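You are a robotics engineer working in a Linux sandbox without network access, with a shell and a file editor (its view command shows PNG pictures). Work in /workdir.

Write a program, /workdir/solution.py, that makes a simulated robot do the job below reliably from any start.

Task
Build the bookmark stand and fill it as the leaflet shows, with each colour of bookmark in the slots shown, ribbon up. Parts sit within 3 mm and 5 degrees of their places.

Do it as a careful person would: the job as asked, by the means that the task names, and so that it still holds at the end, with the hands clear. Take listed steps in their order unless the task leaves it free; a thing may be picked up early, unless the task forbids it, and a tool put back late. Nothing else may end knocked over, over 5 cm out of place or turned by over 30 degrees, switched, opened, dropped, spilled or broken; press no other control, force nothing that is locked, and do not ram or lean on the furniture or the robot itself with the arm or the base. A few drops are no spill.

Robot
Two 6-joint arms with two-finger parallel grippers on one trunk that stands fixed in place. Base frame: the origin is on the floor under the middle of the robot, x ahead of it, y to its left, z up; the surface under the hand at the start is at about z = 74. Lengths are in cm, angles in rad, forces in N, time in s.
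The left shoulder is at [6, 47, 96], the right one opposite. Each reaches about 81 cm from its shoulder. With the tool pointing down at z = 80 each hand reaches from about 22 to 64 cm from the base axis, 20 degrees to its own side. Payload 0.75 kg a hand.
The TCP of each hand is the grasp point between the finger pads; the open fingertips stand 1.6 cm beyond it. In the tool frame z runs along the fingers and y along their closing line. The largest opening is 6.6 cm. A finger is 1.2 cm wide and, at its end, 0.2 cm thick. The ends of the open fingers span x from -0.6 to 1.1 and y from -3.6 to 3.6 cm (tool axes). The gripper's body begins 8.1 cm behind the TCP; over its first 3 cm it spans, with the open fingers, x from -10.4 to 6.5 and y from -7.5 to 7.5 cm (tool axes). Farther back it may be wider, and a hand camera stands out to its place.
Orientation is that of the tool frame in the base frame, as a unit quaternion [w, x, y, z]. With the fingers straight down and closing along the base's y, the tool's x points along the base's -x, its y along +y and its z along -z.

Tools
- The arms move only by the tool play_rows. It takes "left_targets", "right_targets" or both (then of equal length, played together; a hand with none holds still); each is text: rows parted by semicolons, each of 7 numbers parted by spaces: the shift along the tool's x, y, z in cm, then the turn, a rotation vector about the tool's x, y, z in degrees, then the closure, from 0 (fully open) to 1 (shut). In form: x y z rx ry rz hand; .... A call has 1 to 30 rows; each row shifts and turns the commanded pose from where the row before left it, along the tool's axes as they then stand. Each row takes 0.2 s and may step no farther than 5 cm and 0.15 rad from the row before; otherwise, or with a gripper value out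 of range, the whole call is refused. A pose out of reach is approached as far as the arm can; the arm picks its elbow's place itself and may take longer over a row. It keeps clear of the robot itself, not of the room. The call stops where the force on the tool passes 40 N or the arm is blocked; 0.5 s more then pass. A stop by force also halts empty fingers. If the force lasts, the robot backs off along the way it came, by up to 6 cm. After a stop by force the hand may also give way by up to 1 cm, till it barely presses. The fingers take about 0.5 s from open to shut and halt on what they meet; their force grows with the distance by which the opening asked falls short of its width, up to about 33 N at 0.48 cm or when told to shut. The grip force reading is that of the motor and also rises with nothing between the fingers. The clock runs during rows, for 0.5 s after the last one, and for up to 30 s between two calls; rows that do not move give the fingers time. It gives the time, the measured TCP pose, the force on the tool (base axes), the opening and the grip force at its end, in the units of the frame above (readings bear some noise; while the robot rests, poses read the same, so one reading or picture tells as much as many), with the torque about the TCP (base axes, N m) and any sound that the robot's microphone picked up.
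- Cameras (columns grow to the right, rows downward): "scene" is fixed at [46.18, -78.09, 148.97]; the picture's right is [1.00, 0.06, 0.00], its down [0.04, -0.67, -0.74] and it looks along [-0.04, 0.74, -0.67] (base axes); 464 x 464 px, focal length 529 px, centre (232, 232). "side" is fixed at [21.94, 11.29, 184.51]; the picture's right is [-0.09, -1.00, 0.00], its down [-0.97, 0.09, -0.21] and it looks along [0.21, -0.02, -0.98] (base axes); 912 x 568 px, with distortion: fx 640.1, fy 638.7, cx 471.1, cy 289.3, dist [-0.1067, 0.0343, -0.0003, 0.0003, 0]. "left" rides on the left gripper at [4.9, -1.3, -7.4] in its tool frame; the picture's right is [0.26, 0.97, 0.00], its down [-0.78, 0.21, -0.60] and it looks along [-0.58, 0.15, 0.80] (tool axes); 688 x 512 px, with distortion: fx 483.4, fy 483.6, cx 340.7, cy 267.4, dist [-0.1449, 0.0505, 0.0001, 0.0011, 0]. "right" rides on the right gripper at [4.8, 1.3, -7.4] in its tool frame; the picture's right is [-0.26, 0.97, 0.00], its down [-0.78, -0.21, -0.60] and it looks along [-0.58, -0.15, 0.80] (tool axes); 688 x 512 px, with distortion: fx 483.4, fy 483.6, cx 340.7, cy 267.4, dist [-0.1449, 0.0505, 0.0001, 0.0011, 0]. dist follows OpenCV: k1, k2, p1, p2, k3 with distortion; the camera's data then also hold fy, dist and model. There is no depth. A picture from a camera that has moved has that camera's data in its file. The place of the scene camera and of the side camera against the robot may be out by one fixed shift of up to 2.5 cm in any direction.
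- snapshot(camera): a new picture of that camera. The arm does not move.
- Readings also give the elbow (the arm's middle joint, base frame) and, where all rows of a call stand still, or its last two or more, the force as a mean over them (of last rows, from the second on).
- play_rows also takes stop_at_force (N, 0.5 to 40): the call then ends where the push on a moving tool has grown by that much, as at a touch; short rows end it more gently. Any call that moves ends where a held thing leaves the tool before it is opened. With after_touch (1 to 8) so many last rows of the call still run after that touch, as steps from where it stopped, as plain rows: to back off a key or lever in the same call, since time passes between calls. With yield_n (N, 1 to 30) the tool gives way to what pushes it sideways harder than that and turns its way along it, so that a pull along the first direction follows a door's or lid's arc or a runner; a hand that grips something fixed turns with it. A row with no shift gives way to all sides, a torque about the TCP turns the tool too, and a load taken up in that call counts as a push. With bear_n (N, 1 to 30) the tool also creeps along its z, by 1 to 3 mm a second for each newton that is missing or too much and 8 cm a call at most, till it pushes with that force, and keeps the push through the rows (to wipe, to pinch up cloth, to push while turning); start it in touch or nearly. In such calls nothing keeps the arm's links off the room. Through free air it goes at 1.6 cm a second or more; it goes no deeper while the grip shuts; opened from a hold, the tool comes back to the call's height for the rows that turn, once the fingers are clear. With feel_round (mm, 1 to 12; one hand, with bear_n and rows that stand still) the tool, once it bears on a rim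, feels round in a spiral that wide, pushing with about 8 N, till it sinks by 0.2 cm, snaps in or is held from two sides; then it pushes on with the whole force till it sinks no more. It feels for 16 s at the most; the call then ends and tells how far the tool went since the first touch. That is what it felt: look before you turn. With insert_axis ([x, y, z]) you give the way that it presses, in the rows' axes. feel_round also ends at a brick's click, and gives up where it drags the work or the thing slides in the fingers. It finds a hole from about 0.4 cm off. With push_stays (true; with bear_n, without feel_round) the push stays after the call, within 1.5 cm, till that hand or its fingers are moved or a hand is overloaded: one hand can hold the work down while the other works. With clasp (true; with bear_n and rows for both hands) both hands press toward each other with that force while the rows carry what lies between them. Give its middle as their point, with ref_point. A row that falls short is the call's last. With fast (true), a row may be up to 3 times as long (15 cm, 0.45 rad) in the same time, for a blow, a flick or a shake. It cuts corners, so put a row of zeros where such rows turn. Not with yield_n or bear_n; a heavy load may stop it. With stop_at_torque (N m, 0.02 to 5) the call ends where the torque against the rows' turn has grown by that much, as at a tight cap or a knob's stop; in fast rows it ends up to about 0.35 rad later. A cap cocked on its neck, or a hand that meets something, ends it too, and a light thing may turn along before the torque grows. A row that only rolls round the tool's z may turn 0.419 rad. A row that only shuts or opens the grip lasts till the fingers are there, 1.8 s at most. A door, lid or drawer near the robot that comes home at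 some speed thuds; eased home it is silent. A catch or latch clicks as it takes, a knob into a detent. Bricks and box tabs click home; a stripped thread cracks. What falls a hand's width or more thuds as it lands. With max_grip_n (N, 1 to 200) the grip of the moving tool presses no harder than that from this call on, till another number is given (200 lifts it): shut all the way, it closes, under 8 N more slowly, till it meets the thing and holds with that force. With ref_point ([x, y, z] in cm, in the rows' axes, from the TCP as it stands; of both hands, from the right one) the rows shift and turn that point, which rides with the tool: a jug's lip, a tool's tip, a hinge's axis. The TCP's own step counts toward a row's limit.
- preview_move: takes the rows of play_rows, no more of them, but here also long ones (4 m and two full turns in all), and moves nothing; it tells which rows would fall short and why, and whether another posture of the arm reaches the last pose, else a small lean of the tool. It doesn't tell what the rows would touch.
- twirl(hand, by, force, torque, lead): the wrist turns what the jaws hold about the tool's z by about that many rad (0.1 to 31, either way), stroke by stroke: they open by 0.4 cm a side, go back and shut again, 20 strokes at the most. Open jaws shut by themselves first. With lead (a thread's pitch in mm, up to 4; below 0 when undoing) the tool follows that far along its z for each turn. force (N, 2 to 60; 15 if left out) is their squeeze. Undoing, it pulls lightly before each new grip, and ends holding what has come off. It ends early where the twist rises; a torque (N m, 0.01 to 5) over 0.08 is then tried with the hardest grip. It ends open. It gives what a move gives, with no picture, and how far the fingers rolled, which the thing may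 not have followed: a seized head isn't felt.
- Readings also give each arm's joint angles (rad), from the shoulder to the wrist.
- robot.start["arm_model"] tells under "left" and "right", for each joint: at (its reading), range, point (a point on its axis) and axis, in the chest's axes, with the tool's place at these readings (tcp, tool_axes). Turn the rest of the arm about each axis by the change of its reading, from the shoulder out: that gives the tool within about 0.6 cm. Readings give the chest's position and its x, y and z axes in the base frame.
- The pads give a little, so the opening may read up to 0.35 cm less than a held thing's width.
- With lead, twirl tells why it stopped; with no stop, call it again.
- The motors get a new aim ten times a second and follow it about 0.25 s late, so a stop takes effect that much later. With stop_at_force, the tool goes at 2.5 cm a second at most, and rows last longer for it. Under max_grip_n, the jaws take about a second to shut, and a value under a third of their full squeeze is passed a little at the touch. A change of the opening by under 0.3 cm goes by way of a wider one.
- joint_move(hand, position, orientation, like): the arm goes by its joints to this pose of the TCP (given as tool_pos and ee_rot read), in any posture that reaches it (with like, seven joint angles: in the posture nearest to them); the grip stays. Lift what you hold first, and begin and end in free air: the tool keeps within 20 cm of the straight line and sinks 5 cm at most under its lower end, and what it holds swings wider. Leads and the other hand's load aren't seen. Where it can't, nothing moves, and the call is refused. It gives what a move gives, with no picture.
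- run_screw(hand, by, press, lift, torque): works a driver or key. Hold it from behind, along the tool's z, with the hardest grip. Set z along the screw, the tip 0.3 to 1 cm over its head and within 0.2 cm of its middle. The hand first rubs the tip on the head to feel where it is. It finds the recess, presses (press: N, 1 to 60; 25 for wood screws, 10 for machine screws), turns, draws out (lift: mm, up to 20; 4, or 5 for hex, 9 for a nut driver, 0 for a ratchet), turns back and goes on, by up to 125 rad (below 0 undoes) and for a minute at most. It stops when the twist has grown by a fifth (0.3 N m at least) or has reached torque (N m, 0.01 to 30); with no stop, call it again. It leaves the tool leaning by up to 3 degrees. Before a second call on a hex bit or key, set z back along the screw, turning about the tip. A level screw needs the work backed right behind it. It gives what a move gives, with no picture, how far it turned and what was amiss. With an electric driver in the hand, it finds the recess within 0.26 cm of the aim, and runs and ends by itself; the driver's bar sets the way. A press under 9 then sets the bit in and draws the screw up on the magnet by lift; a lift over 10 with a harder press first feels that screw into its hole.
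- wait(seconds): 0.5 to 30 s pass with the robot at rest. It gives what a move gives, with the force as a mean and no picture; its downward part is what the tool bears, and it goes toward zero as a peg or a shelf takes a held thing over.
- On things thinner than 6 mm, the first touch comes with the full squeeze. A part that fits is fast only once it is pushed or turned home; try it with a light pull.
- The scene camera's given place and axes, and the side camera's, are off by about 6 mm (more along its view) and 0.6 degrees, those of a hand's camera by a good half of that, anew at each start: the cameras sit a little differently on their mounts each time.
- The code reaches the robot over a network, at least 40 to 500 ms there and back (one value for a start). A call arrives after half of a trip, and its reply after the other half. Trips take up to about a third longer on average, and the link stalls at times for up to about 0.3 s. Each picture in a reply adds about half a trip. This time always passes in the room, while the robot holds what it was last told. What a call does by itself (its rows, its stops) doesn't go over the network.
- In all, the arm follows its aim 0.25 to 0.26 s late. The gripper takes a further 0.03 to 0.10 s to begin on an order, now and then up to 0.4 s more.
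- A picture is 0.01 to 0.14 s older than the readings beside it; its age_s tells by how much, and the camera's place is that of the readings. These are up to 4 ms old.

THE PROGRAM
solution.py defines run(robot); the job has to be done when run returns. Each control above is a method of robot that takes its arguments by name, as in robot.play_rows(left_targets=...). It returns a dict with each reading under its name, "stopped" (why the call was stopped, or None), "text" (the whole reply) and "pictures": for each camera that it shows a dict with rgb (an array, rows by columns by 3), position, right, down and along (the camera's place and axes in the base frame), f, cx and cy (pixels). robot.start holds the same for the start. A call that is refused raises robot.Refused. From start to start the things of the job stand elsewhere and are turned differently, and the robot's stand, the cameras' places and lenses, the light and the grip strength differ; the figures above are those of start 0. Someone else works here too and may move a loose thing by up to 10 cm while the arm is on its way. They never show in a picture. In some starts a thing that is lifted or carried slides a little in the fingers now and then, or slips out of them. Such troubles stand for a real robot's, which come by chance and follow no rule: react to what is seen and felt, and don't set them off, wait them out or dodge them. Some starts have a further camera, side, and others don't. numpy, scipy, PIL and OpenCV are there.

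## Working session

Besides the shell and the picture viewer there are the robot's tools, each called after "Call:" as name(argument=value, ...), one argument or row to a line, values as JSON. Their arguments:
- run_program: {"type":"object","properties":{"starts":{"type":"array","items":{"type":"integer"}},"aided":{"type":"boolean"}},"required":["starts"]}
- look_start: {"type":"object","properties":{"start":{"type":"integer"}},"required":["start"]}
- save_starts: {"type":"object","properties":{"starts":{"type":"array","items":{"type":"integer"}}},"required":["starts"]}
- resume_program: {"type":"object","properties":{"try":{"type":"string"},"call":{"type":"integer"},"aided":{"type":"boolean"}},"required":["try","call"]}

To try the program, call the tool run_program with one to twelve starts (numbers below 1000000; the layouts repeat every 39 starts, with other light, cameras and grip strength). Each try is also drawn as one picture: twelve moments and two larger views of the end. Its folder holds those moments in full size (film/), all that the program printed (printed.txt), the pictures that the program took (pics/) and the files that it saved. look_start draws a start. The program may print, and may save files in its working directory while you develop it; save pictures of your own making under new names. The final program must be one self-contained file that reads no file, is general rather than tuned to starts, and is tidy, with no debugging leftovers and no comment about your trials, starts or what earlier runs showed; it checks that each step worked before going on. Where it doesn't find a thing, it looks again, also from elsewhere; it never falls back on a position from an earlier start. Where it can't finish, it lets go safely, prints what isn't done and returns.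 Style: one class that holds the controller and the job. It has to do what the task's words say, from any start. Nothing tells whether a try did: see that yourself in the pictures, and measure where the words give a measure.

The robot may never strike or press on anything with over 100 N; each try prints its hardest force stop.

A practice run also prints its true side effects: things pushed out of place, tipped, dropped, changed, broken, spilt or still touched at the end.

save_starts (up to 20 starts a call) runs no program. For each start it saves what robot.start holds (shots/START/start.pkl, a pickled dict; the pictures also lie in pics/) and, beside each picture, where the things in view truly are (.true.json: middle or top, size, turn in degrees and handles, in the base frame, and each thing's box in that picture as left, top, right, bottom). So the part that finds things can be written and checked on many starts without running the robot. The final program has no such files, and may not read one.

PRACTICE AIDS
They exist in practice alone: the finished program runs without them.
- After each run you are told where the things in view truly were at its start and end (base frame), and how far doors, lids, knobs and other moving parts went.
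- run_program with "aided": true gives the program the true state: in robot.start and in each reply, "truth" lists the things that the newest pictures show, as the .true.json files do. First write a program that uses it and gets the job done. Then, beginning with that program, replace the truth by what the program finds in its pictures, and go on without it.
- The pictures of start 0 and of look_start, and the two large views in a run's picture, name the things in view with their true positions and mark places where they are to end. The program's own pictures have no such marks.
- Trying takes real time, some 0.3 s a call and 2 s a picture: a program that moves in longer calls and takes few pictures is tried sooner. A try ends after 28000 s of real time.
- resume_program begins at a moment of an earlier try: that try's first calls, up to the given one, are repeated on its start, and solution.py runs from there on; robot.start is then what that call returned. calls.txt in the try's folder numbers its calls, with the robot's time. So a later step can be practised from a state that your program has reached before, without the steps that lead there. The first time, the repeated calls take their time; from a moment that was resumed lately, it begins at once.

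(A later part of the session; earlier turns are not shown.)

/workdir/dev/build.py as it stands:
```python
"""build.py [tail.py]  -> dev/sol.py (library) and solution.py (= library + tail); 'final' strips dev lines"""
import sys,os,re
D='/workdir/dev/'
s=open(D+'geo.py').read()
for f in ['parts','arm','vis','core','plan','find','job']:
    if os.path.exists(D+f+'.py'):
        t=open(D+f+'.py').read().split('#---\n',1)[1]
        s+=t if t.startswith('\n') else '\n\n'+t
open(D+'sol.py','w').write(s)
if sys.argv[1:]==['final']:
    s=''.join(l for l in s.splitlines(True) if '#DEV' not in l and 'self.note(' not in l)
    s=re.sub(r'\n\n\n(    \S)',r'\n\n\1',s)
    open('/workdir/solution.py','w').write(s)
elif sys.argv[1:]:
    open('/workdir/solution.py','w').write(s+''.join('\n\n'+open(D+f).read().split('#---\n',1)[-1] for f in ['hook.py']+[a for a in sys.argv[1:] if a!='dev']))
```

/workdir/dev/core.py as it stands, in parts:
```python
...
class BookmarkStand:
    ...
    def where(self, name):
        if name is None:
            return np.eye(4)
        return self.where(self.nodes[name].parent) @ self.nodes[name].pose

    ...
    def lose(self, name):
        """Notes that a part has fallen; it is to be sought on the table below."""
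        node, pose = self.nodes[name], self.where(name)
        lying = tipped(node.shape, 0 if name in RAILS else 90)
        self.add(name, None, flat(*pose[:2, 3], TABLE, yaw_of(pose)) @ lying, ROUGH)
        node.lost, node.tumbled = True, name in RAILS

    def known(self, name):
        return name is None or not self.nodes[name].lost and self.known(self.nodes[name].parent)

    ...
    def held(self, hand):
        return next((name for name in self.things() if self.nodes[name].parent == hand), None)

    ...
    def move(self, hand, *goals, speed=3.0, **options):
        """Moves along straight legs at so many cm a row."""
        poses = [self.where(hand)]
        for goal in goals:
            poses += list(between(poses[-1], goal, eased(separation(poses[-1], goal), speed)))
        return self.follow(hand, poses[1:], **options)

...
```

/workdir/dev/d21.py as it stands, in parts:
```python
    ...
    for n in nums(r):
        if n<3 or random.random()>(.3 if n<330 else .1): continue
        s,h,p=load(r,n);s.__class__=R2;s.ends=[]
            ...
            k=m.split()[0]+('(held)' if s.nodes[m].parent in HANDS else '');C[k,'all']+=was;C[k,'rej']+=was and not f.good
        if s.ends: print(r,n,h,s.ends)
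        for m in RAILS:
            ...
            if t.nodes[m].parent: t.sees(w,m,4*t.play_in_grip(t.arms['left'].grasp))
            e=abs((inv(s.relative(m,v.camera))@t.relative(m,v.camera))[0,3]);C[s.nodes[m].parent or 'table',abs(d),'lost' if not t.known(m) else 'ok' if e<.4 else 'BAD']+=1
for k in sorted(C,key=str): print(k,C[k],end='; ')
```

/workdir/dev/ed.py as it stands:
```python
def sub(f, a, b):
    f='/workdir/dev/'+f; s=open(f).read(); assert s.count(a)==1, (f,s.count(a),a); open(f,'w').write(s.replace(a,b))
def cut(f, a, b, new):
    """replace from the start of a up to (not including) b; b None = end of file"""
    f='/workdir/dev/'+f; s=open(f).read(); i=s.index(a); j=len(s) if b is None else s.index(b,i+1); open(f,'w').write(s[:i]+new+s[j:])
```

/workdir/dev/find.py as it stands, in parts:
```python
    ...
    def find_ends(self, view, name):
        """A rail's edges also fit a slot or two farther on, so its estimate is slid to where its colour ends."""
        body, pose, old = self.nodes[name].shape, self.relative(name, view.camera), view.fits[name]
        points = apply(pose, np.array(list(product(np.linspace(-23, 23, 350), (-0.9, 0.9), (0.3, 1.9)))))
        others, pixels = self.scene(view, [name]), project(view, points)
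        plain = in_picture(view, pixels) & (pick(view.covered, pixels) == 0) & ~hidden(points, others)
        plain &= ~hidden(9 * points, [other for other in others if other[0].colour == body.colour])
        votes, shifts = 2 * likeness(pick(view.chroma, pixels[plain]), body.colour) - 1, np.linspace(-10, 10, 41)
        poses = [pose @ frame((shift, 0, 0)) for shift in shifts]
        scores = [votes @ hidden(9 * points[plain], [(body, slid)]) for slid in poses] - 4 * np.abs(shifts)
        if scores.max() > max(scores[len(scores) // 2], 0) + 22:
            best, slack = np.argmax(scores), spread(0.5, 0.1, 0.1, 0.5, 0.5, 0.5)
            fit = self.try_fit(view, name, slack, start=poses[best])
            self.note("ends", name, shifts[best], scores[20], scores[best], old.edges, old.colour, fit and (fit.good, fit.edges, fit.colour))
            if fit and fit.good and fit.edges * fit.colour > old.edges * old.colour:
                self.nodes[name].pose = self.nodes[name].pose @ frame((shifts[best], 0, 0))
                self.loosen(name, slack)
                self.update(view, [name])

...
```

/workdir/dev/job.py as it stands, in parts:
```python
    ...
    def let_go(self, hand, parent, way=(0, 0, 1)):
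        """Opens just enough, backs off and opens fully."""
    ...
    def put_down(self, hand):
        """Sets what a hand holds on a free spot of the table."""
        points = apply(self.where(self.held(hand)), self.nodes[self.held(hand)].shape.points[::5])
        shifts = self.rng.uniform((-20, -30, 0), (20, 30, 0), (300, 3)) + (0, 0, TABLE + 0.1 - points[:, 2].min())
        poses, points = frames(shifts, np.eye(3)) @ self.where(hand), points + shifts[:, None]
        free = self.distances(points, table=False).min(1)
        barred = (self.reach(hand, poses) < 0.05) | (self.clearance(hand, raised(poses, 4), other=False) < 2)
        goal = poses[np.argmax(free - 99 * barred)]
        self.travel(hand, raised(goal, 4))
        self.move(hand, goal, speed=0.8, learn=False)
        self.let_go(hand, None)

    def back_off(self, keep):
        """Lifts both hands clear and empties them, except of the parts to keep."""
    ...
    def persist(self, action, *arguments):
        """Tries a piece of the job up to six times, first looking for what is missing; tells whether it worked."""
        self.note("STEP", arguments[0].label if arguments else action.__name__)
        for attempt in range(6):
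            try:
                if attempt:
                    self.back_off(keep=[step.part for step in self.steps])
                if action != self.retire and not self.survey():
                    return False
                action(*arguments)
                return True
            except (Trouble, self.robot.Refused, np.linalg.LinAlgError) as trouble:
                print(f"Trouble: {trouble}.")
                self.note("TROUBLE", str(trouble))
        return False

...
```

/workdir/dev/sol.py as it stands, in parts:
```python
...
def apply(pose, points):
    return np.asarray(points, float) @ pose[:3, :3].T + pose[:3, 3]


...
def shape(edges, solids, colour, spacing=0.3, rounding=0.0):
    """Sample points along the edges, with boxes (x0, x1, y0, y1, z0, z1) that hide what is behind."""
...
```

```bash
cd /workdir/dev; python3 - <<'E'
from ed import *
sub('find.py','''max(scores[len(scores) // 2], 0) + 22:''','''max(scores[len(scores) // 2] + 8 * np.sign(old.weakest - 0.4), 0):''')
sub('find.py','''fit.edges * fit.colour > old.edges * old.colour:''','''fit.edges * fit.colour * fit.weakest > 1.2 * old.edges * old.colour * old.weakest:''')
sub('find.py','''old.edges, old.colour, fit and (fit.good, fit.edges, fit.colour))''','''np.array([old.edges, old.colour, old.weakest]), fit and np.array([fit.good, fit.edges, fit.colour, fit.weakest]))''')
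sub('d21.py','''(.3 if n<330 else .1)''','''(.3 if n<330 else 0)''')
sub('d21.py','''        if s.ends: print(r,n,h,s.ends)''','''        for a in s.ends:
            C['tried']+=1
            if a[-1] is not None and a[-1].prod()>1.2*a[-2].prod(): print(r,n,h,*a)''')
sub('d21.py','''else 'BAD']+=1''','''else 'BAD']+=1
            if t.known(m) and e>.4 and (h=='left' or t.nodes[m].parent): print('BAD',r,n,h,d,'%.1f'%e,*(t.ends[0] if t.ends else ()))''')
sub('d21.py','''print(k,C[k],end='; ')''','''print(k,C[k],end='; ') if len(k)!=2 else 0''')
E
python3 build.py; export OMP_NUM_THREADS=1; time (python3 d21.py 0 > /tmp/o0 & python3 d21.py 1 > /tmp/o1; wait); cat /tmp/o0; echo; cat /tmp/o1
```

```text
027_27 39 right ends rail 1 -0.5 95.03822326660156 103.87342834472656 [0.77 0.87 0.57] [1.   0.83 0.94 0.64]
027_27 102 right ends rail 1 0.0 214.84732055664062 214.84732055664062 [0.71 0.81 0.39] [1.   0.85 0.81 0.44]
BAD 027_27 167 left -2.5 2.5 ends rail 2 6.0 398.118408203125 461.50238037109375 [0.83 0.93 0.21] [1.   0.67 0.85 0.2 ]
029_19 45 right ends rail 1 -0.5 81.48512268066406 89.968994140625 [0.75 0.73 0.6 ] [1.   0.82 0.78 0.65]
029_21 146 right ends rail 1 0.0 451.75347900390625 451.75347900390625 [0.25 0.76 0.17] [1.   0.94 0.89 0.89]
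030_78 61 left ends rail 2 0.0 45.59715270996094 45.59715270996094 [0.88 0.81 0.37] [1.   1.   0.8  0.71]
030_84 61 right ends rail 1 -1.0 210.95814514160156 223.81756591796875 [0.34 0.69 0.23] [1.   0.58 0.79 0.54]
030_84 65 right ends rail 1 -1.0 192.33470153808594 201.775390625 [0.33 0.7  0.22] [1.   0.54 0.78 0.52]
030_84 82 left ends rail 2 0.5 22.077651977539062 26.030603408813477 [0.47 0.44 0.18] [1.   0.97 0.66 0.88]
030_84 85 left ends rail 2 0.5 -3.8687453269958496 1.6091253757476807 [0.46 0.29 0.19] [1.   1.   0.59 0.85]
030_84 142 right ends rail 1 0.0 474.3500671386719 474.3500671386719 [0.34 0.79 0.05] [1.   0.81 0.87 0.76]
BAD 030_88 19 left -5.1 5.1 ends rail 1 3.0 310.4126281738281 353.91766357421875 [0.82 0.95 0.3 ] [1.   0.74 0.88 0.15]
BAD 030_88 21 left 5.1 5.1 ends rail 1 -6.5 247.42999267578125 378.2473449707031 [0.66 0.72 0.48] [1.   0.74 0.85 0.32]
BAD 030_88 33 left -1.2 0.8
BAD 030_88 169 right 1.2 1.1 ends rail 1 -3.5 157.73147583007812 190.24708557128906 [0.51 0.54 0.14] [1.   0.49 0.59 0.1 ]
037_91 38 right ends rail 2 1.0 63.24707794189453 80.0325698852539 [0.85 0.62 0.63] [1.   0.93 0.69 0.66]
037_91 69 right ends rail 1 0.5 34.29856872558594 37.33572769165039 [0.57 0.63 0.37] [1.   0.66 0.66 0.51]
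037_98 116 right ends rail 2 0.0 62.06929016113281 62.06929016113281 [0.51 0.64 0.39] [1.   0.69 0.69 0.45]
('left', 1.2, 'BAD') 1; ('left', 1.2, 'ok') 24; ('left', 2.5, 'ok') 17; ('left', 5.1, 'ok') 17; ('table', 1.2, 'BAD') 2; ('table', 1.2, 'ok') 17; ('table', 2.5, 'BAD') 1; ('table', 2.5, 'ok') 22; ('table', 5.1, 'BAD') 5; ('table', 5.1, 'lost') 3; ('table', 5.1, 'ok') 15; tried 39; 
BAD 027_30 107 left 1.2 1.2
BAD 027_30 150 left 5.1 5.1
027_32 162 right ends rail 1 0.0 290.0320129394531 290.0320129394531 [0.27 0.73 0.18] [1.   0.91 0.84 0.83]
027_32 194 right ends rail 2 0.0 378.65301513671875 378.65301513671875 [0.36 0.77 0.33] [1.   0.88 0.81 0.75]
029_20 105 right ends rail 1 0.0 107.26527404785156 107.26527404785156 [0.86 0.82 0.36] [1.   0.91 0.84 0.47]
029_34 41 left ends rail 2 0.0 187.47064208984375 187.47064208984375 [0.87 0.96 0.18] [1.   0.96 0.99 0.53]
029_34 134 right ends rail 1 0.0 371.37109375 371.37109375 [0.37 0.86 0.34] [1.   0.92 0.98 0.8 ]
029_36 115 left ends rail 2 0.0 22.189157485961914 22.189157485961914 [0.   0.12 0.15] [1.   1.   0.62 0.5 ]
029_38 89 left ends rail 1 0.0 26.760601043701172 26.760601043701172 [0.64 0.85 0.24] [1.   1.   0.87 0.85]
029_38 101 right ends rail 2 -0.5 291.4313049316406 294.3741455078125 [0.41 0.81 0.24] [1.   0.62 0.94 0.58]
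BAD 030_79 105 left 1.2 1.2
BAD 030_79 105 left -5.1 5.1
030_81 87 right ends rail 1 0.0 54.49769592285156 54.49769592285156 [0.53 0.86 0.35] [1.   0.66 0.89 0.53]
BAD 030_81 134 left -5.1 5.1
BAD 030_81 134 left -5.1 5.1
BAD 030_81 137 left -1.2 1.2
BAD 030_81 137 left -5.1 5.1
030_87 95 right ends rail 2 -0.5 28.77342987060547 37.86058807373047 [0.7  0.77 0.55] [1.   0.84 0.81 0.59]
030_89 40 right ends rail 1 -0.5 82.5950927734375 85.25099182128906 [0.53 0.73 0.26] [1.   0.62 0.77 0.59]
037_95 145 right ends rail 1 0.0 482.44482421875 482.44482421875 [0.36 0.84 0.29] [1.   0.96 0.95 0.92]
('left', 1.2, 'ok') 7; ('left', 2.5, 'ok') 12; ('left', 5.1, 'ok') 14; ('table', 1.2, 'BAD') 3; ('table', 1.2, 'ok') 18; ('table', 2.5, 'BAD') 1; ('table', 2.5, 'ok') 21; ('table', 5.1, 'BAD') 6; ('table', 5.1, 'ok') 19; tried 34; 
real	2m55.704s
user	5m16.245s
sys	0m1.509s
```

```bash
cd /workdir/dev; python3 - <<'E'
from ed import *
sub('job.py','''        """Sets what a hand holds on a free spot of the table."""
        points = apply(self.where(self.held(hand)), self.nodes[self.held(hand)].shape.points[::5])
''','''        """Sets what a hand holds on a free spot of the table."""
        name = self.held(hand)
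        points = apply(self.where(name), self.nodes[name].shape.points[::5])
''')
sub('job.py','''        self.move(hand, goal, speed=0.8, learn=False)
        self.let_go(hand, None)
''','''        self.move(hand, goal, speed=0.8, learn=False)
        self.let_go(hand, None)
        self.lose(name)
''')
sub('job.py','''        """Tries a piece of the job up to six times, first looking for what is missing; tells whether it worked."""
''','''        """Tries a piece of the job up to six times, first looking for what is missing; tells whether it worked.

        A part stays in the hand between tries. Only a rail can be laid down and taken anew, and at times it is.
        """
''')
sub('job.py','''keep=[step.part for step in self.steps])''','''keep=[step.part for step in self.steps if step.kind != "rail" or attempt % 2])''')
E
python3 build.py dev; cat plan.py
```

```text
#---

    # ------------------------------------------------------------ planning

    def room(self):
        """Boxes that no arm may enter: the table, the robot's own stand, and the leaflet and wall by the rack.

        Until the rack has been seen, the arms stay near the robot.
        """
        boxes = [(np.eye(4), (-99, -99, 0), (199, 99, TABLE)), (np.eye(4), (-99, -99, 0), (17.5, 99, 85))]
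        if "room" in self.nodes:
            rack = self.where("room")
            boxes += [(rack, (-99, -99, 0), (-37, 99, 199)), (rack, (20, 16, 0), (199, 99, 10)),
                      (rack @ frame((0, 14, 0), turn("x", -30)), (-23, 0, 0), (23, 9, 32))]
        else:
            boxes += [(np.eye(4), (-99, 65, 0), (199, 199, 299)), (np.eye(4), (64, -99, 0), (199, 99, 299))]
        return [(pose, np.array([low]), np.array([high])) for pose, low, high in boxes]

    def distances(self, points, ignore=(), table=True):
        """How far points are from the room and from the things that no hand holds, up to 12 cm."""
        ignore = [*ignore, *map(self.held, HANDS)]
        solids = [(self.where(name), node.shape.low, node.shape.high)
                  for name, node in self.nodes.items() if node.shape and name not in ignore]
        nearest = np.full(points.shape[:-1], 12.0)
        for pose, low, high in solids + self.room()[0 if table else 1:]:
            local = apply(inv(pose), points)
            near = box_distance(local, low.min(0)[None], high.max(0)[None]) < nearest
            nearest[near] = np.minimum(nearest[near], box_distance(local[near], low, high))
        return nearest

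    def load_balls(self, hand):
        name, balls = self.held(hand), hand_balls(hand, self.reading[hand + "_opening"])
        if name is None:
            return balls
        probes = apply(self.relative(name, hand), self.nodes[name].shape.probes)
        return np.vstack([balls, np.c_[probes, np.full(len(probes), 0.3)]])

    def clearance(self, hand, poses, balls=None, ignore=(), other=True):
        """For each tool pose, how far the arm and its load stay from everything else."""
        centres, radii = arm_balls(self.arms[hand].links, poses, self.load_balls(hand) if balls is None else balls)
        free = (self.distances(centres, ignore) - radii).min(1)
        return np.minimum(free, self.arm_gap(OTHER[hand], centres, radii) - 1) if other else free

    def arm_gap(self, hand, centres, radii, poses=()):
        """How far sets of balls stay from an arm, as it stands and in any of some poses."""
        poses = np.array([self.where(hand), *poses])
        others, sizes = arm_balls(self.arms[hand].links, poses, self.load_balls(hand))
        gaps = cdist(centres.reshape(-1, 3), others.reshape(-1, 3)) - np.tile(sizes, len(poses))
        return (gaps.min(1).reshape(centres.shape[:2]) - radii).min(1)

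    def reach(self, hand, poses):
        """How far the joints stay from their limits at these true tool poses."""
        angles = self.as_read(hand, poses)
        return np.minimum(angles - JOINT_LOW, JOINT_HIGH - angles).min(-1)

    def route(self, hand, goal, attempts=200):
        """A way for the joints to a tool pose, bowed as far as needed to keep clear; and how clear it is."""
        links, here = self.arms[hand].links, self.where(hand)
        first, last = inverse(links, here), inverse(links, goal)
        parts = np.linspace(0, 1, 41)[:, None]
        blend = np.hstack([(1 - parts) ** 3, 3 * parts * (1 - parts) ** 2, 3 * parts ** 2 * (1 - parts), parts ** 3])
        ends = np.minimum(self.clearance(hand, np.array([here, goal])), 3) - 0.2
        if self.arm_gap(OTHER[hand], *arm_balls(links, goal[None], self.load_balls(hand)))[0] < 4:
            return -np.inf, None
        best = Record(spare=-np.inf)
        for attempt in range(attempts):
            if attempt < 24 or attempt % 5 == 0:
                lift, scatter = (0, 4, 8, 14, 22, 32)[attempt % 6], min(2 * (attempt // 6), 14)
                shifts = (0, 0, lift) + self.rng.normal(size=(2, 3)) * scatter
            else:
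                shifts = best.shifts + self.rng.normal(size=(2, 3)) * 4
            bows = inverse(links, np.array([frame(shifts[0]) @ here, frame(shifts[1]) @ goal]))
            bows[:, 5] = (first[5], last[5]) + wrap(bows[:, 5] - (first[5], last[5]), 2 * np.pi)
            poses = tool_poses(links, blend @ np.vstack([first, np.clip(bows, JOINT_LOW, JOINT_HIGH), last]))
            needed = np.minimum(3, (ends + 0.15 * cdist(poses[:, :3, 3], poses[[0, -1], :3, 3])).min(1))
            spare = (self.clearance(hand, poses) - needed).min()
            if spare > best.spare:
                best = Record(spare=spare, poses=poses, shifts=shifts)
            if spare >= 0:
                break
        return best.spare, best.poses

    def travel(self, hand, goal, speed=4.5):
        """Takes a hand to a pose through free air; the other arm makes way if it must."""
        other = OTHER[hand]
        spare, poses = self.route(hand, goal, 4 if self.held(hand) else 24)
        if spare < 0:
            if not self.held(other) and separation(self.where(other), HOME[other]) > 5:
                other_spare, other_poses = self.route(other, HOME[other])
                if other_spare > -1:
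                    self.glide(other, other_poses, speed)
            spare, poses = self.route(hand, goal)
        if spare < -1:
            raise Trouble(f"the {hand} arm finds no free way")
        self.glide(hand, poses, speed)
        if not self.arms[hand].in_step and self.clearance(hand, goal[None])[0] > 0.8:
            self.renew_command(hand)

    def glide(self, hand, poses, speed):
        links = self.arms[hand].links
        gone = np.cumsum([0] + [separation(a, b) + 1e-6 for a, b in zip(poses, poses[1:])])
        angles = [np.interp(gone[-1] * eased(gone[-1], speed), gone, joint) for joint in inverse(links, poses).T]
        if not self.follow(hand, tool_poses(links, np.transpose(angles))):
            raise Trouble(f"the {hand} arm was stopped on its way: {self.reading['stopped']}")

    def viewpoint(self, hand, points, distance, heading=None, pitch=55, avoid=()):
        """A free tool pose whose camera has a clear sight of some points, about along a heading and a pitch."""
        count, arm, target = 600, self.arms[hand], points.mean(0)
        outward = np.degrees(np.arctan2(*(target - arm.links.shoulder)[1::-1]))
        wishes = np.array([outward if heading is None else heading, pitch, 0, distance, 0, 0])
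        offsets = self.rng.normal(size=(count, 6)) * self.rng.uniform(0.2, 1.5, (count, 1))
        choices = wishes + offsets * (30, 14, 10, 0.2 * distance, 0.06, 0.06)
        axes = turn("ZYX", choices[:, :3])
        sight = np.c_[choices[:, 4], choices[:, 5] - 0.16, np.ones(count)]
        aside = Rotation.from_rotvec(np.cross(sight / norm(sight, axis=1)[:, None], (0, 0, 1))).as_matrix()
        eyes = target - axes[:, :, 0] * np.maximum(choices[:, 3:4], 14)
        poses = frames(eyes, axes[:, :, [1, 2, 0]] @ aside) @ self.relative(hand, hand + " camera")
        cost = (offsets ** 2).sum(1) + 20 * np.maximum(0.25 - self.reach(hand, poses), 0)
        chosen = np.flatnonzero(self.reach(hand, poses) > 0.05)
        poses, eyes, cost = poses[chosen], eyes[chosen], cost[chosen]
        if len(chosen):
            free = np.minimum(self.clearance(hand, poses, other=False),
                              self.arm_gap(OTHER[hand], *arm_balls(arm.links, poses, self.load_balls(hand)), avoid) - 2)
            cost += 1000 * (free < 3.2)
            for point in points:
                rays = eyes[:, None] + np.linspace(0, 0.8, 12)[:, None] * (point - eyes)[:, None]
                past_arm = self.arm_gap(OTHER[hand], rays, np.zeros(12), avoid)
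                scene = [(self.nodes[name].shape, frame(-point) @ self.where(name))
                         for name in self.things() if self.nodes[name].parent not in HANDS]
                behind = np.mean([hidden(eyes - point - (0, 0, drop), scene) for drop in (0, 3)], 0)
                cost += (0.7 * np.maximum(4 - past_arm, 0) + 12 * behind) / len(points)
        if not len(chosen) or cost.min() > 1000:
            return None
        return poses[np.argmin(cost)]
```

Call:
run_program(
  starts=[102,103,104,105,106,107,108,109,110,111,112,113],
  aided=true,
)

```text
start 102: the program ran to its end; ended at 1074 s after 557 calls; force stops 0; side effects: none; picture: runs/038_start102/film.png
truly, at the start (base frame, cm): bookmark stand base middle [54.1, -2.8, 74.7], turned -99.0 degrees; stepped side middle [63.9, 34.7, 80.1], turned -90.0 degrees; stepped side middle [63.9, 20.3, 80.1], turned -90.0 degrees; slotted rail middle [34.0, 25.1, 75.1], turned -68.0 degrees; slotted rail middle [50.7, 27.5, 75.9], turned -90.0 degrees; pink sign middle [55.3, 27.5, 76.8], turned -90.0 degrees; blue back board middle [59.5, 27.5, 77.6], turned -90.0 degrees; green bookmark middle [58.2, -34.9, 82.7], turned -90.0 degrees; pink bookmark middle [49.2, -40.7, 82.7], turned -90.0 degrees; yellow bookmark middle [48.9, -23.3, 82.7], turned -90.0 degrees; blue bookmark middle [57.9, -29.1, 82.7], turned -90.0 degrees; yellow bookmark middle [58.2, -40.7, 82.7], turned -90.0 degrees; blue bookmark middle [49.2, -34.9, 82.7], turned -90.0 degrees; green bookmark middle [49.2, -29.1, 82.7], turned -90.0 degrees; pink bookmark middle [58.2, -23.3, 82.7], turned -90.0 degrees; wood parts board middle [54.5, 27.5, 75.9], turned -90.0 degrees
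truly, at the end (base frame, cm): bookmark stand base middle [29.0, 3.6, 74.7], turned -88.0 degrees; stepped side middle [29.5, -7.5, 77.7], turned 2.0 degrees; stepped side middle [28.6, 14.8, 77.7], turned 2.0 degrees; slotted rail middle [26.9, 3.6, 77.3], turned 92.0 degrees; slotted rail middle [32.4, 3.8, 80.5], turned -88.0 degrees; pink sign middle [23.7, 3.4, 77.6], turned -88.0 degrees; blue back board middle [34.4, 3.9, 81.4], turned -88.0 degrees; green bookmark middle [32.3, 1.2, 87.8], turned 92.0 degrees; pink bookmark middle [27.0, 6.2, 84.6], turned 92.0 degrees; yellow bookmark middle [27.1, 1.1, 84.6], turned 92.0 degrees; blue bookmark middle [32.6, 6.4, 87.8], turned 92.0 degrees; yellow bookmark middle [32.0, 11.4, 87.8], turned 92.0 degrees; blue bookmark middle [26.9, -4.1, 84.6], turned 92.0 degrees; green bookmark middle [26.8, 11.3, 84.6], turned 92.0 degrees; pink bookmark middle [32.4, -3.8, 87.8], turned 92.0 degrees; bookmark holder middle [53.5, -32.0, 75.6], turned -90.0 degrees
The stand is built and filled.

start 103: the program ran to its end; ended at 1021 s after 572 calls; force stops 0; side effects: none; picture: runs/038_start103/film.png
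truly, at the start (base frame, cm): bookmark stand base middle [49.3, 6.7, 74.7], turned -99.0 degrees; stepped side middle [58.9, 44.7, 80.1], turned -90.0 degrees; stepped side middle [58.9, 30.3, 80.1], turned -90.0 degrees; slotted rail middle [42.7, 38.9, 75.9], turned 100.0 degrees; slotted rail middle [32.9, 30.5, 75.1], turned -91.0 degrees; pink sign middle [50.3, 37.5, 76.8], turned -90.0 degrees; blue back board middle [54.5, 37.5, 77.6], turned -90.0 degrees; green bookmark middle [53.6, -25.2, 82.7], turned -88.0 degrees; pink bookmark middle [44.8, -31.4, 82.7], turned -88.0 degrees; yellow bookmark middle [43.8, -14.0, 82.7], turned -88.0 degrees; blue bookmark middle [53.0, -19.4, 82.7], turned -88.0 degrees; yellow bookmark middle [53.8, -31.0, 82.7], turned -88.0 degrees; blue bookmark middle [44.6, -25.6, 82.7], turned -88.0 degrees; green bookmark middle [44.3, -19.8, 82.7], turned -88.0 degrees; pink bookmark middle [53.1, -13.6, 82.7], turned -88.0 degrees; wood parts board middle [49.5, 37.5, 75.9], turned -90.0 degrees
truly, at the end (base frame, cm): bookmark stand base middle [29.6, 4.0, 74.7], turned -88.0 degrees; stepped side middle [30.1, -7.1, 77.7], turned 2.0 degrees; stepped side middle [29.2, 15.3, 77.7], turned 2.0 degrees; slotted rail middle [27.5, 3.9, 77.3], turned -88.0 degrees; slotted rail middle [33.0, 4.2, 80.5], turned -88.0 degrees; pink sign middle [24.2, 3.8, 77.6], turned -87.0 degrees; blue back board middle [35.0, 4.3, 81.4], turned -88.0 degrees; green bookmark middle [33.0, 1.6, 87.8], turned 92.0 degrees; pink bookmark middle [27.1, 6.6, 84.6], turned 92.0 degrees; yellow bookmark middle [27.4, 1.4, 84.6], turned 92.0 degrees; blue bookmark middle [33.1, 6.8, 87.8], turned 92.0 degrees; yellow bookmark middle [32.5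, 11.9, 87.8], turned 92.0 degrees; blue bookmark middle [27.8, -3.8, 84.6], turned 91.0 degrees; green bookmark middle [27.3, 11.7, 84.6], turned 92.0 degrees; pink bookmark middle [33.2, -3.4, 87.8], turned 92.0 degrees; wood parts board middle [49.6, 37.5, 75.9], turned -90.0 degrees
The stand is built and filled.

start 104: the program ran to its end; ended at 852 s after 501 calls; force stops 0; side effects: none; picture: runs/038_start104/film.png
truly, at the start (base frame, cm): bookmark stand base middle [53.2, -2.7, 74.7], turned -23.0 degrees; stepped side middle [63.9, 39.7, 80.1], turned -90.0 degrees; stepped side middle [63.9, 25.3, 80.1], turned -90.0 degrees; slotted rail middle [48.9, 30.9, 75.9], turned -90.0 degrees; slotted rail middle [34.0, 28.2, 75.1], turned -65.0 degrees; pink sign middle [55.3, 32.5, 76.8], turned -90.0 degrees; blue back board middle [59.5, 32.5, 77.6], turned -90.0 degrees; green bookmark middle [58.3, -32.6, 82.7], turned -85.0 degrees; pink bookmark middle [49.9, -39.1, 82.7], turned -85.0 degrees; yellow bookmark middle [48.0, -21.8, 82.7], turned -85.0 degrees; blue bookmark middle [57.5, -26.8, 82.7], turned -85.0 degrees; yellow bookmark middle [58.9, -38.3, 82.7], turned -85.0 degrees; blue bookmark middle [49.4, -33.4, 82.7], turned -85.0 degrees; green bookmark middle [48.9, -27.6, 82.7], turned -85.0 degrees; pink bookmark middle [57.3, -21.0, 82.7], turned -85.0 degrees
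truly, at the end (base frame, cm): bookmark stand base middle [29.5, 3.7, 74.7], turned -89.0 degrees; stepped side middle [29.8, -7.4, 77.7], turned 1.0 degrees; stepped side middle [29.3, 15.0, 77.7], turned 1.0 degrees; slotted rail middle [33.0, 3.9, 80.5], turned 92.0 degrees; slotted rail middle [27.4, 3.7, 77.3], turned 91.0 degrees; pink sign middle [24.1, 3.6, 77.6], turned -88.0 degrees; blue back board middle [34.9, 3.9, 81.4], turned -89.0 degrees; green bookmark middle [33.3, 1.3, 87.8], turned -88.0 degrees; pink bookmark middle [27.1, 6.2, 84.6], turned -89.0 degrees; yellow bookmark middle [27.3, 1.1, 84.6], turned -89.0 degrees; blue bookmark middle [32.9, 6.4, 87.8], turned -88.0 degrees; yellow bookmark middle [32.8, 11.4, 87.8], turned -88.0 degrees; blue bookmark middle [27.4, -4.0, 84.6], turned -89.0 degrees; green bookmark middle [27.4, 11.3, 84.6], turned -89.0 degrees; pink bookmark middle [33.2, -3.8, 87.8], turned -88.0 degrees; bookmark holder middle [53.4, -30.1, 75.6], turned -85.0 degrees
The stand is built and filled.

start 105: the program ran to its end; ended at 999 s after 542 calls; force stops 0; side effects: none; picture: runs/038_start105/film.png
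truly, at the start (base frame, cm): bookmark stand base middle [38.8, 0.1, 74.7], turned 157.0 degrees; stepped side middle [58.9, 39.7, 80.1], turned -90.0 degrees; stepped side middle [58.9, 25.3, 80.1], turned -90.0 degrees; slotted rail middle [38.8, 37.3, 75.9], turned 98.0 degrees; slotted rail middle [45.6, 35.5, 75.9], turned 88.0 degrees; pink sign middle [50.3, 32.5, 76.8], turned -90.0 degrees; blue back board middle [54.5, 32.5, 77.6], turned -90.0 degrees; green bookmark middle [53.3, -29.5, 82.7], turned -88.0 degrees; pink bookmark middle [44.5, -35.5, 82.7], turned -88.0 degrees; yellow bookmark middle [43.7, -18.1, 82.7], turned -88.0 degrees; blue bookmark middle [52.8, -23.7, 82.7], turned -88.0 degrees; yellow bookmark middle [53.5, -35.3, 82.7], turned -88.0 degrees; blue bookmark middle [44.3, -29.7, 82.7], turned -88.0 degrees; green bookmark middle [44.1, -23.9, 82.7], turned -88.0 degrees; pink bookmark middle [53.0, -17.9, 82.7], turned -88.0 degrees; wood parts board middle [49.5, 32.5, 75.9], turned -90.0 degrees
truly, at the end (base frame, cm): bookmark stand base middle [29.4, 4.2, 74.7], turned 92.0 degrees; stepped side middle [29.7, -7.0, 77.7], turned 2.0 degrees; stepped side middle [29.0, 15.4, 77.7], turned 2.0 degrees; slotted rail middle [27.2, 4.1, 77.3], turned -88.0 degrees; slotted rail middle [32.8, 4.4, 80.5], turned -88.0 degrees; pink sign middle [24.0, 4.0, 77.6], turned -88.0 degrees; blue back board middle [34.7, 4.4, 81.4], turned -88.0 degrees; green bookmark middle [32.9, 1.8, 87.8], turned -87.0 degrees; pink bookmark middle [27.4, 6.6, 84.6], turned -88.0 degrees; yellow bookmark middle [27.0, 1.5, 84.6], turned -89.0 degrees; blue bookmark middle [32.7, 6.9, 87.8], turned -88.0 degrees; yellow bookmark middle [32.4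, 12.0, 87.8], turned -88.0 degrees; blue bookmark middle [27.3, -3.4, 84.6], turned -88.0 degrees; green bookmark middle [27.2, 11.9, 84.6], turned -88.0 degrees; pink bookmark middle [32.9, -3.2, 87.8], turned -88.0 degrees; bookmark holder middle [48.6, -26.7, 75.6], turned -88.0 degrees
The stand is built and filled.

start 106: the program ran to its end; ended at 1305 s after 681 calls; force stops 0; side effects: none; picture: runs/038_start106/film.png
truly, at the start (base frame, cm): bookmark stand base middle [41.3, -7.5, 74.7], turned -25.0 degrees; stepped side middle [59.0, 32.5, 80.1], turned -91.0 degrees; stepped side middle [58.8, 18.1, 80.1], turned -91.0 degrees; slotted rail middle [39.1, 34.1, 75.9], turned -81.0 degrees; slotted rail middle [45.7, 25.5, 75.9], turned -91.0 degrees; pink sign middle [50.3, 25.4, 76.8], turned -91.0 degrees; blue back board middle [54.5, 25.3, 77.6], turned -91.0 degrees; green bookmark middle [53.4, -40.8, 82.7], turned -87.0 degrees; pink bookmark middle [44.7, -47.1, 82.7], turned -87.0 degrees; yellow bookmark middle [43.4, -29.8, 82.7], turned -87.0 degrees; blue bookmark middle [52.7, -35.0, 82.7], turned -87.0 degrees; yellow bookmark middle [53.7, -46.6, 82.7], turned -87.0 degrees; blue bookmark middle [44.4, -41.3, 82.7], turned -87.0 degrees; green bookmark middle [44.0, -35.5, 82.7], turned -87.0 degrees; pink bookmark middle [52.7, -29.2, 82.7], turned -87.0 degrees; wood parts board middle [49.5, 25.4, 75.9], turned -91.0 degrees
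truly, at the end (base frame, cm): bookmark stand base middle [29.4, 4.0, 74.7], turned -88.0 degrees; stepped side middle [29.8, -7.2, 77.7], turned 2.0 degrees; stepped side middle [29.0, 15.2, 77.7], turned 2.0 degrees; slotted rail middle [32.9, 4.2, 80.5], turned 92.0 degrees; slotted rail middle [27.2, 4.0, 77.3], turned -88.0 degrees; pink sign middle [24.0, 3.8, 77.6], turned -88.0 degrees; blue back board middle [34.8, 4.2, 81.4], turned -88.0 degrees; green bookmark middle [33.0, 1.7, 87.8], turned -88.0 degrees; pink bookmark middle [27.4, 6.6, 84.6], turned -88.0 degrees; yellow bookmark middle [27.5, 1.5, 84.6], turned -88.0 degrees; blue bookmark middle [32.7, 6.7, 87.8], turned -88.0 degrees; yellow bookmark middle [32.4, 11.8, 87.8], turned -88.0 degrees; blue bookmark middle [27.6, -3.6, 84.6], turned -88.0 degrees; green bookmark middle [27.4, 11.7, 84.6], turned -88.0 degrees; pink bookmark middle [33.4, -3.4, 87.8], turned -88.0 degrees; bookmark holder middle [48.6, -38.2, 75.6], turned -87.0 degrees
The stand is built and filled.

start 107: the program ran to its end; ended at 1103 s after 549 calls; force stops 0; side effects: none; picture: runs/038_start107/film.png
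truly, at the start (base frame, cm): bookmark stand base middle [44.6, -0.2, 74.7], turned 164.0 degrees; stepped side middle [63.9, 34.7, 80.1], turned -90.0 degrees; stepped side middle [63.9, 20.3, 80.1], turned -90.0 degrees; slotted rail middle [44.4, 33.8, 75.9], turned -81.0 degrees; slotted rail middle [50.7, 27.5, 75.9], turned -90.0 degrees; pink sign middle [55.3, 27.5, 76.8], turned -90.0 degrees; blue back board middle [59.5, 27.5, 77.6], turned -90.0 degrees; green bookmark middle [58.5, -37.5, 82.7], turned -88.0 degrees; pink bookmark middle [49.6, -43.5, 82.7], turned -88.0 degrees; yellow bookmark middle [48.9, -26.2, 82.7], turned -88.0 degrees; blue bookmark middle [58.0, -31.7, 82.7], turned -88.0 degrees; yellow bookmark middle [58.6, -43.3, 82.7], turned -88.0 degrees; blue bookmark middle [49.5, -37.7, 82.7], turned -88.0 degrees; green bookmark middle [49.3, -31.9, 82.7], turned -88.0 degrees; pink bookmark middle [58.2, -25.9, 82.7], turned -88.0 degrees; bookmark holder middle [53.8, -34.7, 75.6], turned -88.0 degrees
truly, at the end (base frame, cm): bookmark stand base middle [29.8, 4.5, 74.7], turned 91.0 degrees; stepped side middle [30.0, -6.7, 77.7], turned 2.0 degrees; stepped side middle [29.5, 15.7, 77.7], turned 1.0 degrees; slotted rail middle [33.2, 4.6, 80.5], turned 92.0 degrees; slotted rail middle [27.6, 4.4, 77.3], turned -88.0 degrees; pink sign middle [24.4, 4.3, 77.6], turned -89.0 degrees; blue back board middle [35.1, 4.6, 81.4], turned -89.0 degrees; green bookmark middle [33.0, 2.1, 87.8], turned -88.0 degrees; pink bookmark middle [27.3, 7.0, 84.6], turned -88.0 degrees; yellow bookmark middle [27.4, 1.8, 84.6], turned -88.0 degrees; blue bookmark middle [33.1, 7.3, 87.8], turned -88.0 degrees; yellow bookmark middle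 [32.7, 12.3, 87.8], turned -88.0 degrees; blue bookmark middle [27.6, -3.2, 84.6], turned -89.0 degrees; green bookmark middle [27.3, 12.0, 84.6], turned -89.0 degrees; pink bookmark middle [33.6, -2.9, 87.8], turned -88.0 degrees; bookmark holder middle [53.8, -34.7, 75.6], turned -88.0 degrees
The stand is built and filled.

start 108: the program ran to its end; ended at 908 s after 512 calls; force stops 0; side effects: none; picture: runs/038_start108/film.png
truly, at the start (base frame, cm): bookmark stand base middle [50.7, 5.0, 74.7], turned -96.0 degrees; stepped side middle [58.9, 44.7, 80.1], turned -90.0 degrees; stepped side middle [58.9, 30.3, 80.1], turned -90.0 degrees; slotted rail middle [30.0, 30.3, 75.1], turned 74.0 degrees; slotted rail middle [41.3, 35.9, 75.9], turned 81.0 degrees; pink sign middle [50.3, 37.5, 76.8], turned -90.0 degrees; blue back board middle [54.5, 37.5, 77.6], turned -90.0 degrees; green bookmark middle [53.5, -26.8, 82.7], turned -84.0 degrees; pink bookmark middle [45.2, -33.5, 82.7], turned -84.0 degrees; yellow bookmark middle [43.0, -16.3, 82.7], turned -84.0 degrees; blue bookmark middle [52.6, -21.0, 82.7], turned -84.0 degrees; yellow bookmark middle [54.2, -32.5, 82.7], turned -84.0 degrees; blue bookmark middle [44.6, -27.8, 82.7], turned -84.0 degrees; green bookmark middle [43.9, -22.0, 82.7], turned -84.0 degrees; pink bookmark middle [52.3, -15.2, 82.7], turned -84.0 degrees; bookmark holder middle [48.6, -24.4, 75.6], turned -84.0 degrees
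truly, at the end (base frame, cm): bookmark stand base middle [29.8, 3.7, 74.7], turned -88.0 degrees; stepped side middle [30.2, -7.5, 77.7], turned 2.0 degrees; stepped side middle [29.5, 14.9, 77.7], turned 2.0 degrees; slotted rail middle [27.6, 3.6, 77.3], turned 92.0 degrees; slotted rail middle [33.2, 3.7, 80.5], turned -88.0 degrees; pink sign middle [24.4, 3.5, 77.6], turned -88.0 degrees; blue back board middle [35.2, 3.9, 81.4], turned -88.0 degrees; green bookmark middle [33.3, 1.1, 87.8], turned 92.0 degrees; pink bookmark middle [27.8, 6.2, 84.6], turned 92.0 degrees; yellow bookmark middle [27.8, 1.1, 84.6], turned 92.0 degrees; blue bookmark middle [32.9, 6.2, 87.8], turned 92.0 degrees; yellow bookmark middle [32.8, 11.3, 87.8], turned 92.0 degrees; blue bookmark middle [27.7, -3.9, 84.6], turned 92.0 degrees; green bookmark middle [27.6, 11.2, 84.6], turned 92.0 degrees; pink bookmark middle [33.6, -3.9, 87.8], turned 92.0 degrees; wood parts board middle [49.5, 37.5, 75.9], turned -90.0 degrees
The stand is built and filled.

start 109: the program ran to its end; ended at 1086 s after 588 calls; force stops 0; side effects: none; picture: runs/038_start109/film.png
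truly, at the start (base frame, cm): bookmark stand base middle [52.8, 1.6, 74.7], turned -98.0 degrees; stepped side middle [58.9, 39.7, 80.1], turned -90.0 degrees; stepped side middle [58.9, 25.3, 80.1], turned -90.0 degrees; slotted rail middle [31.9, 6.8, 75.1], turned 109.0 degrees; slotted rail middle [35.0, 36.8, 75.6], turned -62.0 degrees; pink sign middle [50.3, 32.5, 76.8], turned -90.0 degrees; blue back board middle [54.5, 32.5, 77.6], turned -90.0 degrees; green bookmark middle [53.2, -29.9, 82.7], turned -90.0 degrees; pink bookmark middle [44.2, -35.7, 82.7], turned -90.0 degrees; yellow bookmark middle [43.8, -18.3, 82.7], turned -90.0 degrees; blue bookmark middle [52.8, -24.1, 82.7], turned -90.0 degrees; yellow bookmark middle [53.2, -35.7, 82.7], turned -90.0 degrees; blue bookmark middle [44.2, -29.9, 82.7], turned -90.0 degrees; green bookmark middle [44.2, -24.1, 82.7], turned -90.0 degrees; pink bookmark middle [53.2, -18.3, 82.7], turned -90.0 degrees; wood parts board middle [49.5, 32.5, 75.9], turned -90.0 degrees
truly, at the end (base frame, cm): bookmark stand base middle [29.1, 4.0, 74.7], turned -88.0 degrees; stepped side middle [29.5, -7.2, 77.7], turned 2.0 degrees; stepped side middle [28.7, 15.2, 77.7], turned 2.0 degrees; slotted rail middle [32.5, 4.2, 80.5], turned 92.0 degrees; slotted rail middle [26.9, 3.9, 77.3], turned 92.0 degrees; pink sign middle [23.7, 3.8, 77.6], turned -88.0 degrees; blue back board middle [34.5, 4.2, 81.4], turned -88.0 degrees; green bookmark middle [32.8, 1.7, 87.8], turned -88.0 degrees; pink bookmark middle [27.0, 6.6, 84.6], turned -88.0 degrees; yellow bookmark middle [26.8, 1.5, 84.6], turned -88.0 degrees; blue bookmark middle [32.3, 6.7, 87.8], turned -88.0 degrees; yellow bookmark middle [32.3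, 11.8, 87.8], turned -88.0 degrees; blue bookmark middle [27.2, -3.8, 84.6], turned -88.0 degrees; green bookmark middle [26.5, 11.6, 84.6], turned -88.0 degrees; pink bookmark middle [32.6, -3.4, 87.8], turned -88.0 degrees; bookmark holder middle [48.5, -27.0, 75.6], turned -90.0 degrees
Trouble: the rail 2 slipped out of the fingers.
The stand is built and filled.

start 110: the program ran to its end; ended at 1092 s after 627 calls; force stops 0; side effects: none; picture: runs/038_start110/film.png
truly, at the start (base frame, cm): bookmark stand base middle [51.9, -6.4, 74.7], turned -162.0 degrees; stepped side middle [63.9, 34.7, 80.1], turned -90.0 degrees; stepped side middle [63.9, 20.3, 80.1], turned -90.0 degrees; slotted rail middle [45.3, 27.5, 75.9], turned -90.0 degrees; slotted rail middle [38.0, 29.6, 75.1], turned 77.0 degrees; pink sign middle [55.3, 27.5, 76.8], turned -90.0 degrees; blue back board middle [59.5, 27.5, 77.6], turned -90.0 degrees; green bookmark middle [58.4, -38.2, 82.7], turned -89.0 degrees; pink bookmark middle [49.5, -44.2, 82.7], turned -89.0 degrees; yellow bookmark middle [48.8, -26.8, 82.7], turned -89.0 degrees; blue bookmark middle [57.9, -32.4, 82.7], turned -89.0 degrees; yellow bookmark middle [58.5, -44.0, 82.7], turned -89.0 degrees; blue bookmark middle [49.4, -38.4, 82.7], turned -89.0 degrees; green bookmark middle [49.2, -32.6, 82.7], turned -89.0 degrees; pink bookmark middle [58.1, -26.6, 82.7], turned -89.0 degrees; wood parts board middle [54.5, 27.5, 75.9], turned -90.0 degrees
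truly, at the end (base frame, cm): bookmark stand base middle [29.7, 3.7, 74.7], turned -92.0 degrees; stepped side middle [29.2, -7.4, 77.7], turned -2.0 degrees; stepped side middle [30.1, 15.0, 77.7], turned -2.0 degrees; slotted rail middle [27.5, 3.8, 77.3], turned 88.0 degrees; slotted rail middle [33.1, 3.7, 80.5], turned -92.0 degrees; pink sign middle [24.3, 3.9, 77.6], turned -92.0 degrees; blue back board middle [35.0, 3.5, 81.4], turned -92.0 degrees; green bookmark middle [33.2, 1.2, 87.8], turned 88.0 degrees; pink bookmark middle [27.4, 6.3, 84.6], turned 88.0 degrees; yellow bookmark middle [27.2, 1.3, 84.6], turned 88.0 degrees; blue bookmark middle [33.3, 6.2, 87.8], turned 88.0 degrees; yellow bookmark middle [33.6, 11.4, 87.8], turned 88.0 degrees; blue bookmark middle [27.2, -3.9, 84.6], turned 87.0 degrees; green bookmark middle [27.8, 11.5, 84.6], turned 88.0 degrees; pink bookmark middle [33.0, -3.9, 87.8], turned 88.0 degrees; bookmark holder middle [53.6, -35.4, 75.6], turned -89.0 degrees
The stand is built and filled.

start 111: the program ran to its end; ended at 884 s after 508 calls; force stops 0; side effects: none; picture: runs/038_start111/film.png
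truly, at the start (base frame, cm): bookmark stand base middle [54.4, -3.2, 74.7], turned -84.0 degrees; stepped side middle [63.9, 34.7, 80.1], turned -90.0 degrees; stepped side middle [63.9, 20.3, 80.1], turned -90.0 degrees; slotted rail middle [36.8, 33.7, 75.5], turned -55.0 degrees; slotted rail middle [34.1, -2.0, 75.1], turned 85.0 degrees; pink sign middle [55.3, 27.5, 76.8], turned -90.0 degrees; blue back board middle [59.5, 27.5, 77.6], turned -90.0 degrees; green bookmark middle [59.6, -34.6, 82.7], turned -81.0 degrees; pink bookmark middle [51.6, -41.7, 82.7], turned -81.0 degrees; yellow bookmark middle [48.6, -24.6, 82.7], turned -81.0 degrees; blue bookmark middle [58.4, -28.9, 82.7], turned -81.0 degrees; yellow bookmark middle [60.5, -40.3, 82.7], turned -81.0 degrees; blue bookmark middle [50.7, -36.0, 82.7], turned -81.0 degrees; green bookmark middle [49.8, -30.3, 82.7], turned -81.0 degrees; pink bookmark middle [57.8, -23.1, 82.7], turned -81.0 degrees; wood parts board middle [54.5, 27.5, 75.9], turned -90.0 degrees
truly, at the end (base frame, cm): bookmark stand base middle [29.7, 3.9, 74.7], turned -89.0 degrees; stepped side middle [30.0, -7.2, 77.7], turned 1.0 degrees; stepped side middle [29.5, 15.2, 77.7], turned 1.0 degrees; slotted rail middle [33.1, 4.0, 80.5], turned 91.0 degrees; slotted rail middle [27.5, 3.9, 77.3], turned 91.0 degrees; pink sign middle [24.4, 3.8, 77.6], turned -89.0 degrees; blue back board middle [35.1, 4.1, 81.4], turned -89.0 degrees; green bookmark middle [33.4, 1.4, 87.8], turned -89.0 degrees; pink bookmark middle [27.3, 6.4, 84.6], turned -89.0 degrees; yellow bookmark middle [27.6, 1.3, 84.6], turned -90.0 degrees; blue bookmark middle [33.1, 6.5, 87.8], turned -88.0 degrees; yellow bookmark middle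 [33.1, 11.6, 87.8], turned -89.0 degrees; blue bookmark middle [27.9, -3.8, 84.6], turned -89.0 degrees; green bookmark middle [27.6, 11.5, 84.6], turned -89.0 degrees; pink bookmark middle [33.3, -3.5, 87.8], turned -89.0 degrees; bookmark holder middle [54.5, -32.5, 75.6], turned -81.0 degrees
The stand is built and filled.

start 112: the program ran to its end; ended at 923 s after 557 calls; force stops 0; side effects: none; picture: runs/038_start112/film.png
truly, at the start (base frame, cm): bookmark stand base middle [41.6, -7.4, 74.7], turned 105.0 degrees; stepped side middle [58.9, 29.7, 80.1], turned -90.0 degrees; stepped side middle [58.9, 15.3, 80.1], turned -90.0 degrees; slotted rail middle [36.9, 22.5, 75.7], turned -113.0 degrees; slotted rail middle [45.7, 22.5, 75.9], turned -90.0 degrees; pink sign middle [50.3, 22.5, 76.8], turned -90.0 degrees; blue back board middle [54.5, 22.5, 77.6], turned -90.0 degrees; green bookmark middle [53.2, -39.9, 82.7], turned -90.0 degrees; pink bookmark middle [44.2, -45.7, 82.7], turned -90.0 degrees; yellow bookmark middle [43.8, -28.3, 82.7], turned -90.0 degrees; blue bookmark middle [52.8, -34.1, 82.7], turned -90.0 degrees; yellow bookmark middle [53.2, -45.7, 82.7], turned -90.0 degrees; blue bookmark middle [44.2, -39.9, 82.7], turned -90.0 degrees; green bookmark middle [44.2, -34.1, 82.7], turned -90.0 degrees; pink bookmark middle [53.2, -28.3, 82.7], turned -90.0 degrees; wood parts board middle [49.5, 22.5, 75.9], turned -90.0 degrees
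truly, at the end (base frame, cm): bookmark stand base middle [29.1, 4.2, 74.7], turned 90.0 degrees; stepped side middle [29.2, -7.0, 77.7], turned 1.0 degrees; stepped side middle [29.0, 15.4, 77.7], turned 1.0 degrees; slotted rail middle [32.5, 4.3, 80.5], turned 91.0 degrees; slotted rail middle [26.8, 4.2, 77.3], turned 90.0 degrees; pink sign middle [23.6, 4.1, 77.6], turned -90.0 degrees; blue back board middle [34.4, 4.2, 81.4], turned -90.0 degrees; green bookmark middle [32.7, 1.7, 87.8], turned -89.0 degrees; pink bookmark middle [27.0, 6.8, 84.6], turned -90.0 degrees; yellow bookmark middle [26.7, 1.7, 84.6], turned -90.0 degrees; blue bookmark middle [32.2, 6.9, 87.8], turned -89.0 degrees; yellow bookmark middle [32.2, 12.0, 87.8], turned -89.0 degrees; blue bookmark middle [26.7, -3.4, 84.6], turned -90.0 degrees; green bookmark middle [27.1, 11.8, 84.6], turned -90.0 degrees; pink bookmark middle [32.6, -3.3, 87.8], turned -89.0 degrees; bookmark holder middle [48.5, -37.0, 75.6], turned -90.0 degrees
The stand is built and filled.

start 113: the program ran to its end; ended at 1020 s after 530 calls; force stops 0; side effects: none; picture: runs/038_start113/film.png
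truly, at the start (base frame, cm): bookmark stand base middle [29.4, -12.4, 74.7], turned 83.0 degrees; stepped side middle [58.9, 39.7, 80.1], turned -90.0 degrees; stepped side middle [58.9, 25.3, 80.1], turned -90.0 degrees; slotted rail middle [40.3, 32.5, 75.9], turned -90.0 degrees; slotted rail middle [45.2, 34.6, 75.9], turned -85.0 degrees; pink sign middle [50.3, 32.5, 76.8], turned -90.0 degrees; blue back board middle [54.5, 32.5, 77.6], turned -90.0 degrees; green bookmark middle [53.2, -29.9, 82.7], turned -90.0 degrees; pink bookmark middle [44.2, -35.7, 82.7], turned -90.0 degrees; yellow bookmark middle [43.9, -18.3, 82.7], turned -90.0 degrees; blue bookmark middle [52.9, -24.1, 82.7], turned -90.0 degrees; yellow bookmark middle [53.2, -35.7, 82.7], turned -90.0 degrees; blue bookmark middle [44.2, -29.9, 82.7], turned -90.0 degrees; green bookmark middle [44.2, -24.1, 82.7], turned -90.0 degrees; pink bookmark middle [53.2, -18.3, 82.7], turned -90.0 degrees; wood parts board middle [49.5, 32.5, 75.9], turned -90.0 degrees
truly, at the end (base frame, cm): bookmark stand base middle [28.2, 4.0, 74.7], turned 89.0 degrees; stepped side middle [28.2, -7.2, 77.7], turned -1.0 degrees; stepped side middle [28.4, 15.2, 77.7], turned -1.0 degrees; slotted rail middle [31.7, 4.0, 80.5], turned 89.0 degrees; slotted rail middle [26.1, 4.1, 77.3], turned -91.0 degrees; pink sign middle [22.9, 4.0, 77.6], turned -91.0 degrees; blue back board middle [33.6, 3.9, 81.4], turned -91.0 degrees; green bookmark middle [31.9, 1.4, 87.8], turned -91.0 degrees; pink bookmark middle [26.3, 6.6, 84.6], turned -91.0 degrees; yellow bookmark middle [25.9, 1.4, 84.6], turned -91.0 degrees; blue bookmark middle [31.7, 6.6, 87.8], turned -90.0 degrees; yellow bookmark middle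 [32.0, 11.5, 87.8], turned -91.0 degrees; blue bookmark middle [26.2, -3.5, 84.6], turned -91.0 degrees; green bookmark middle [26.2, 11.8, 84.6], turned -92.0 degrees; pink bookmark middle [31.9, -3.6, 87.8], turned -91.0 degrees; bookmark holder middle [48.5, -27.0, 75.6], turned -90.0 degrees
The stand is built and filled.
```

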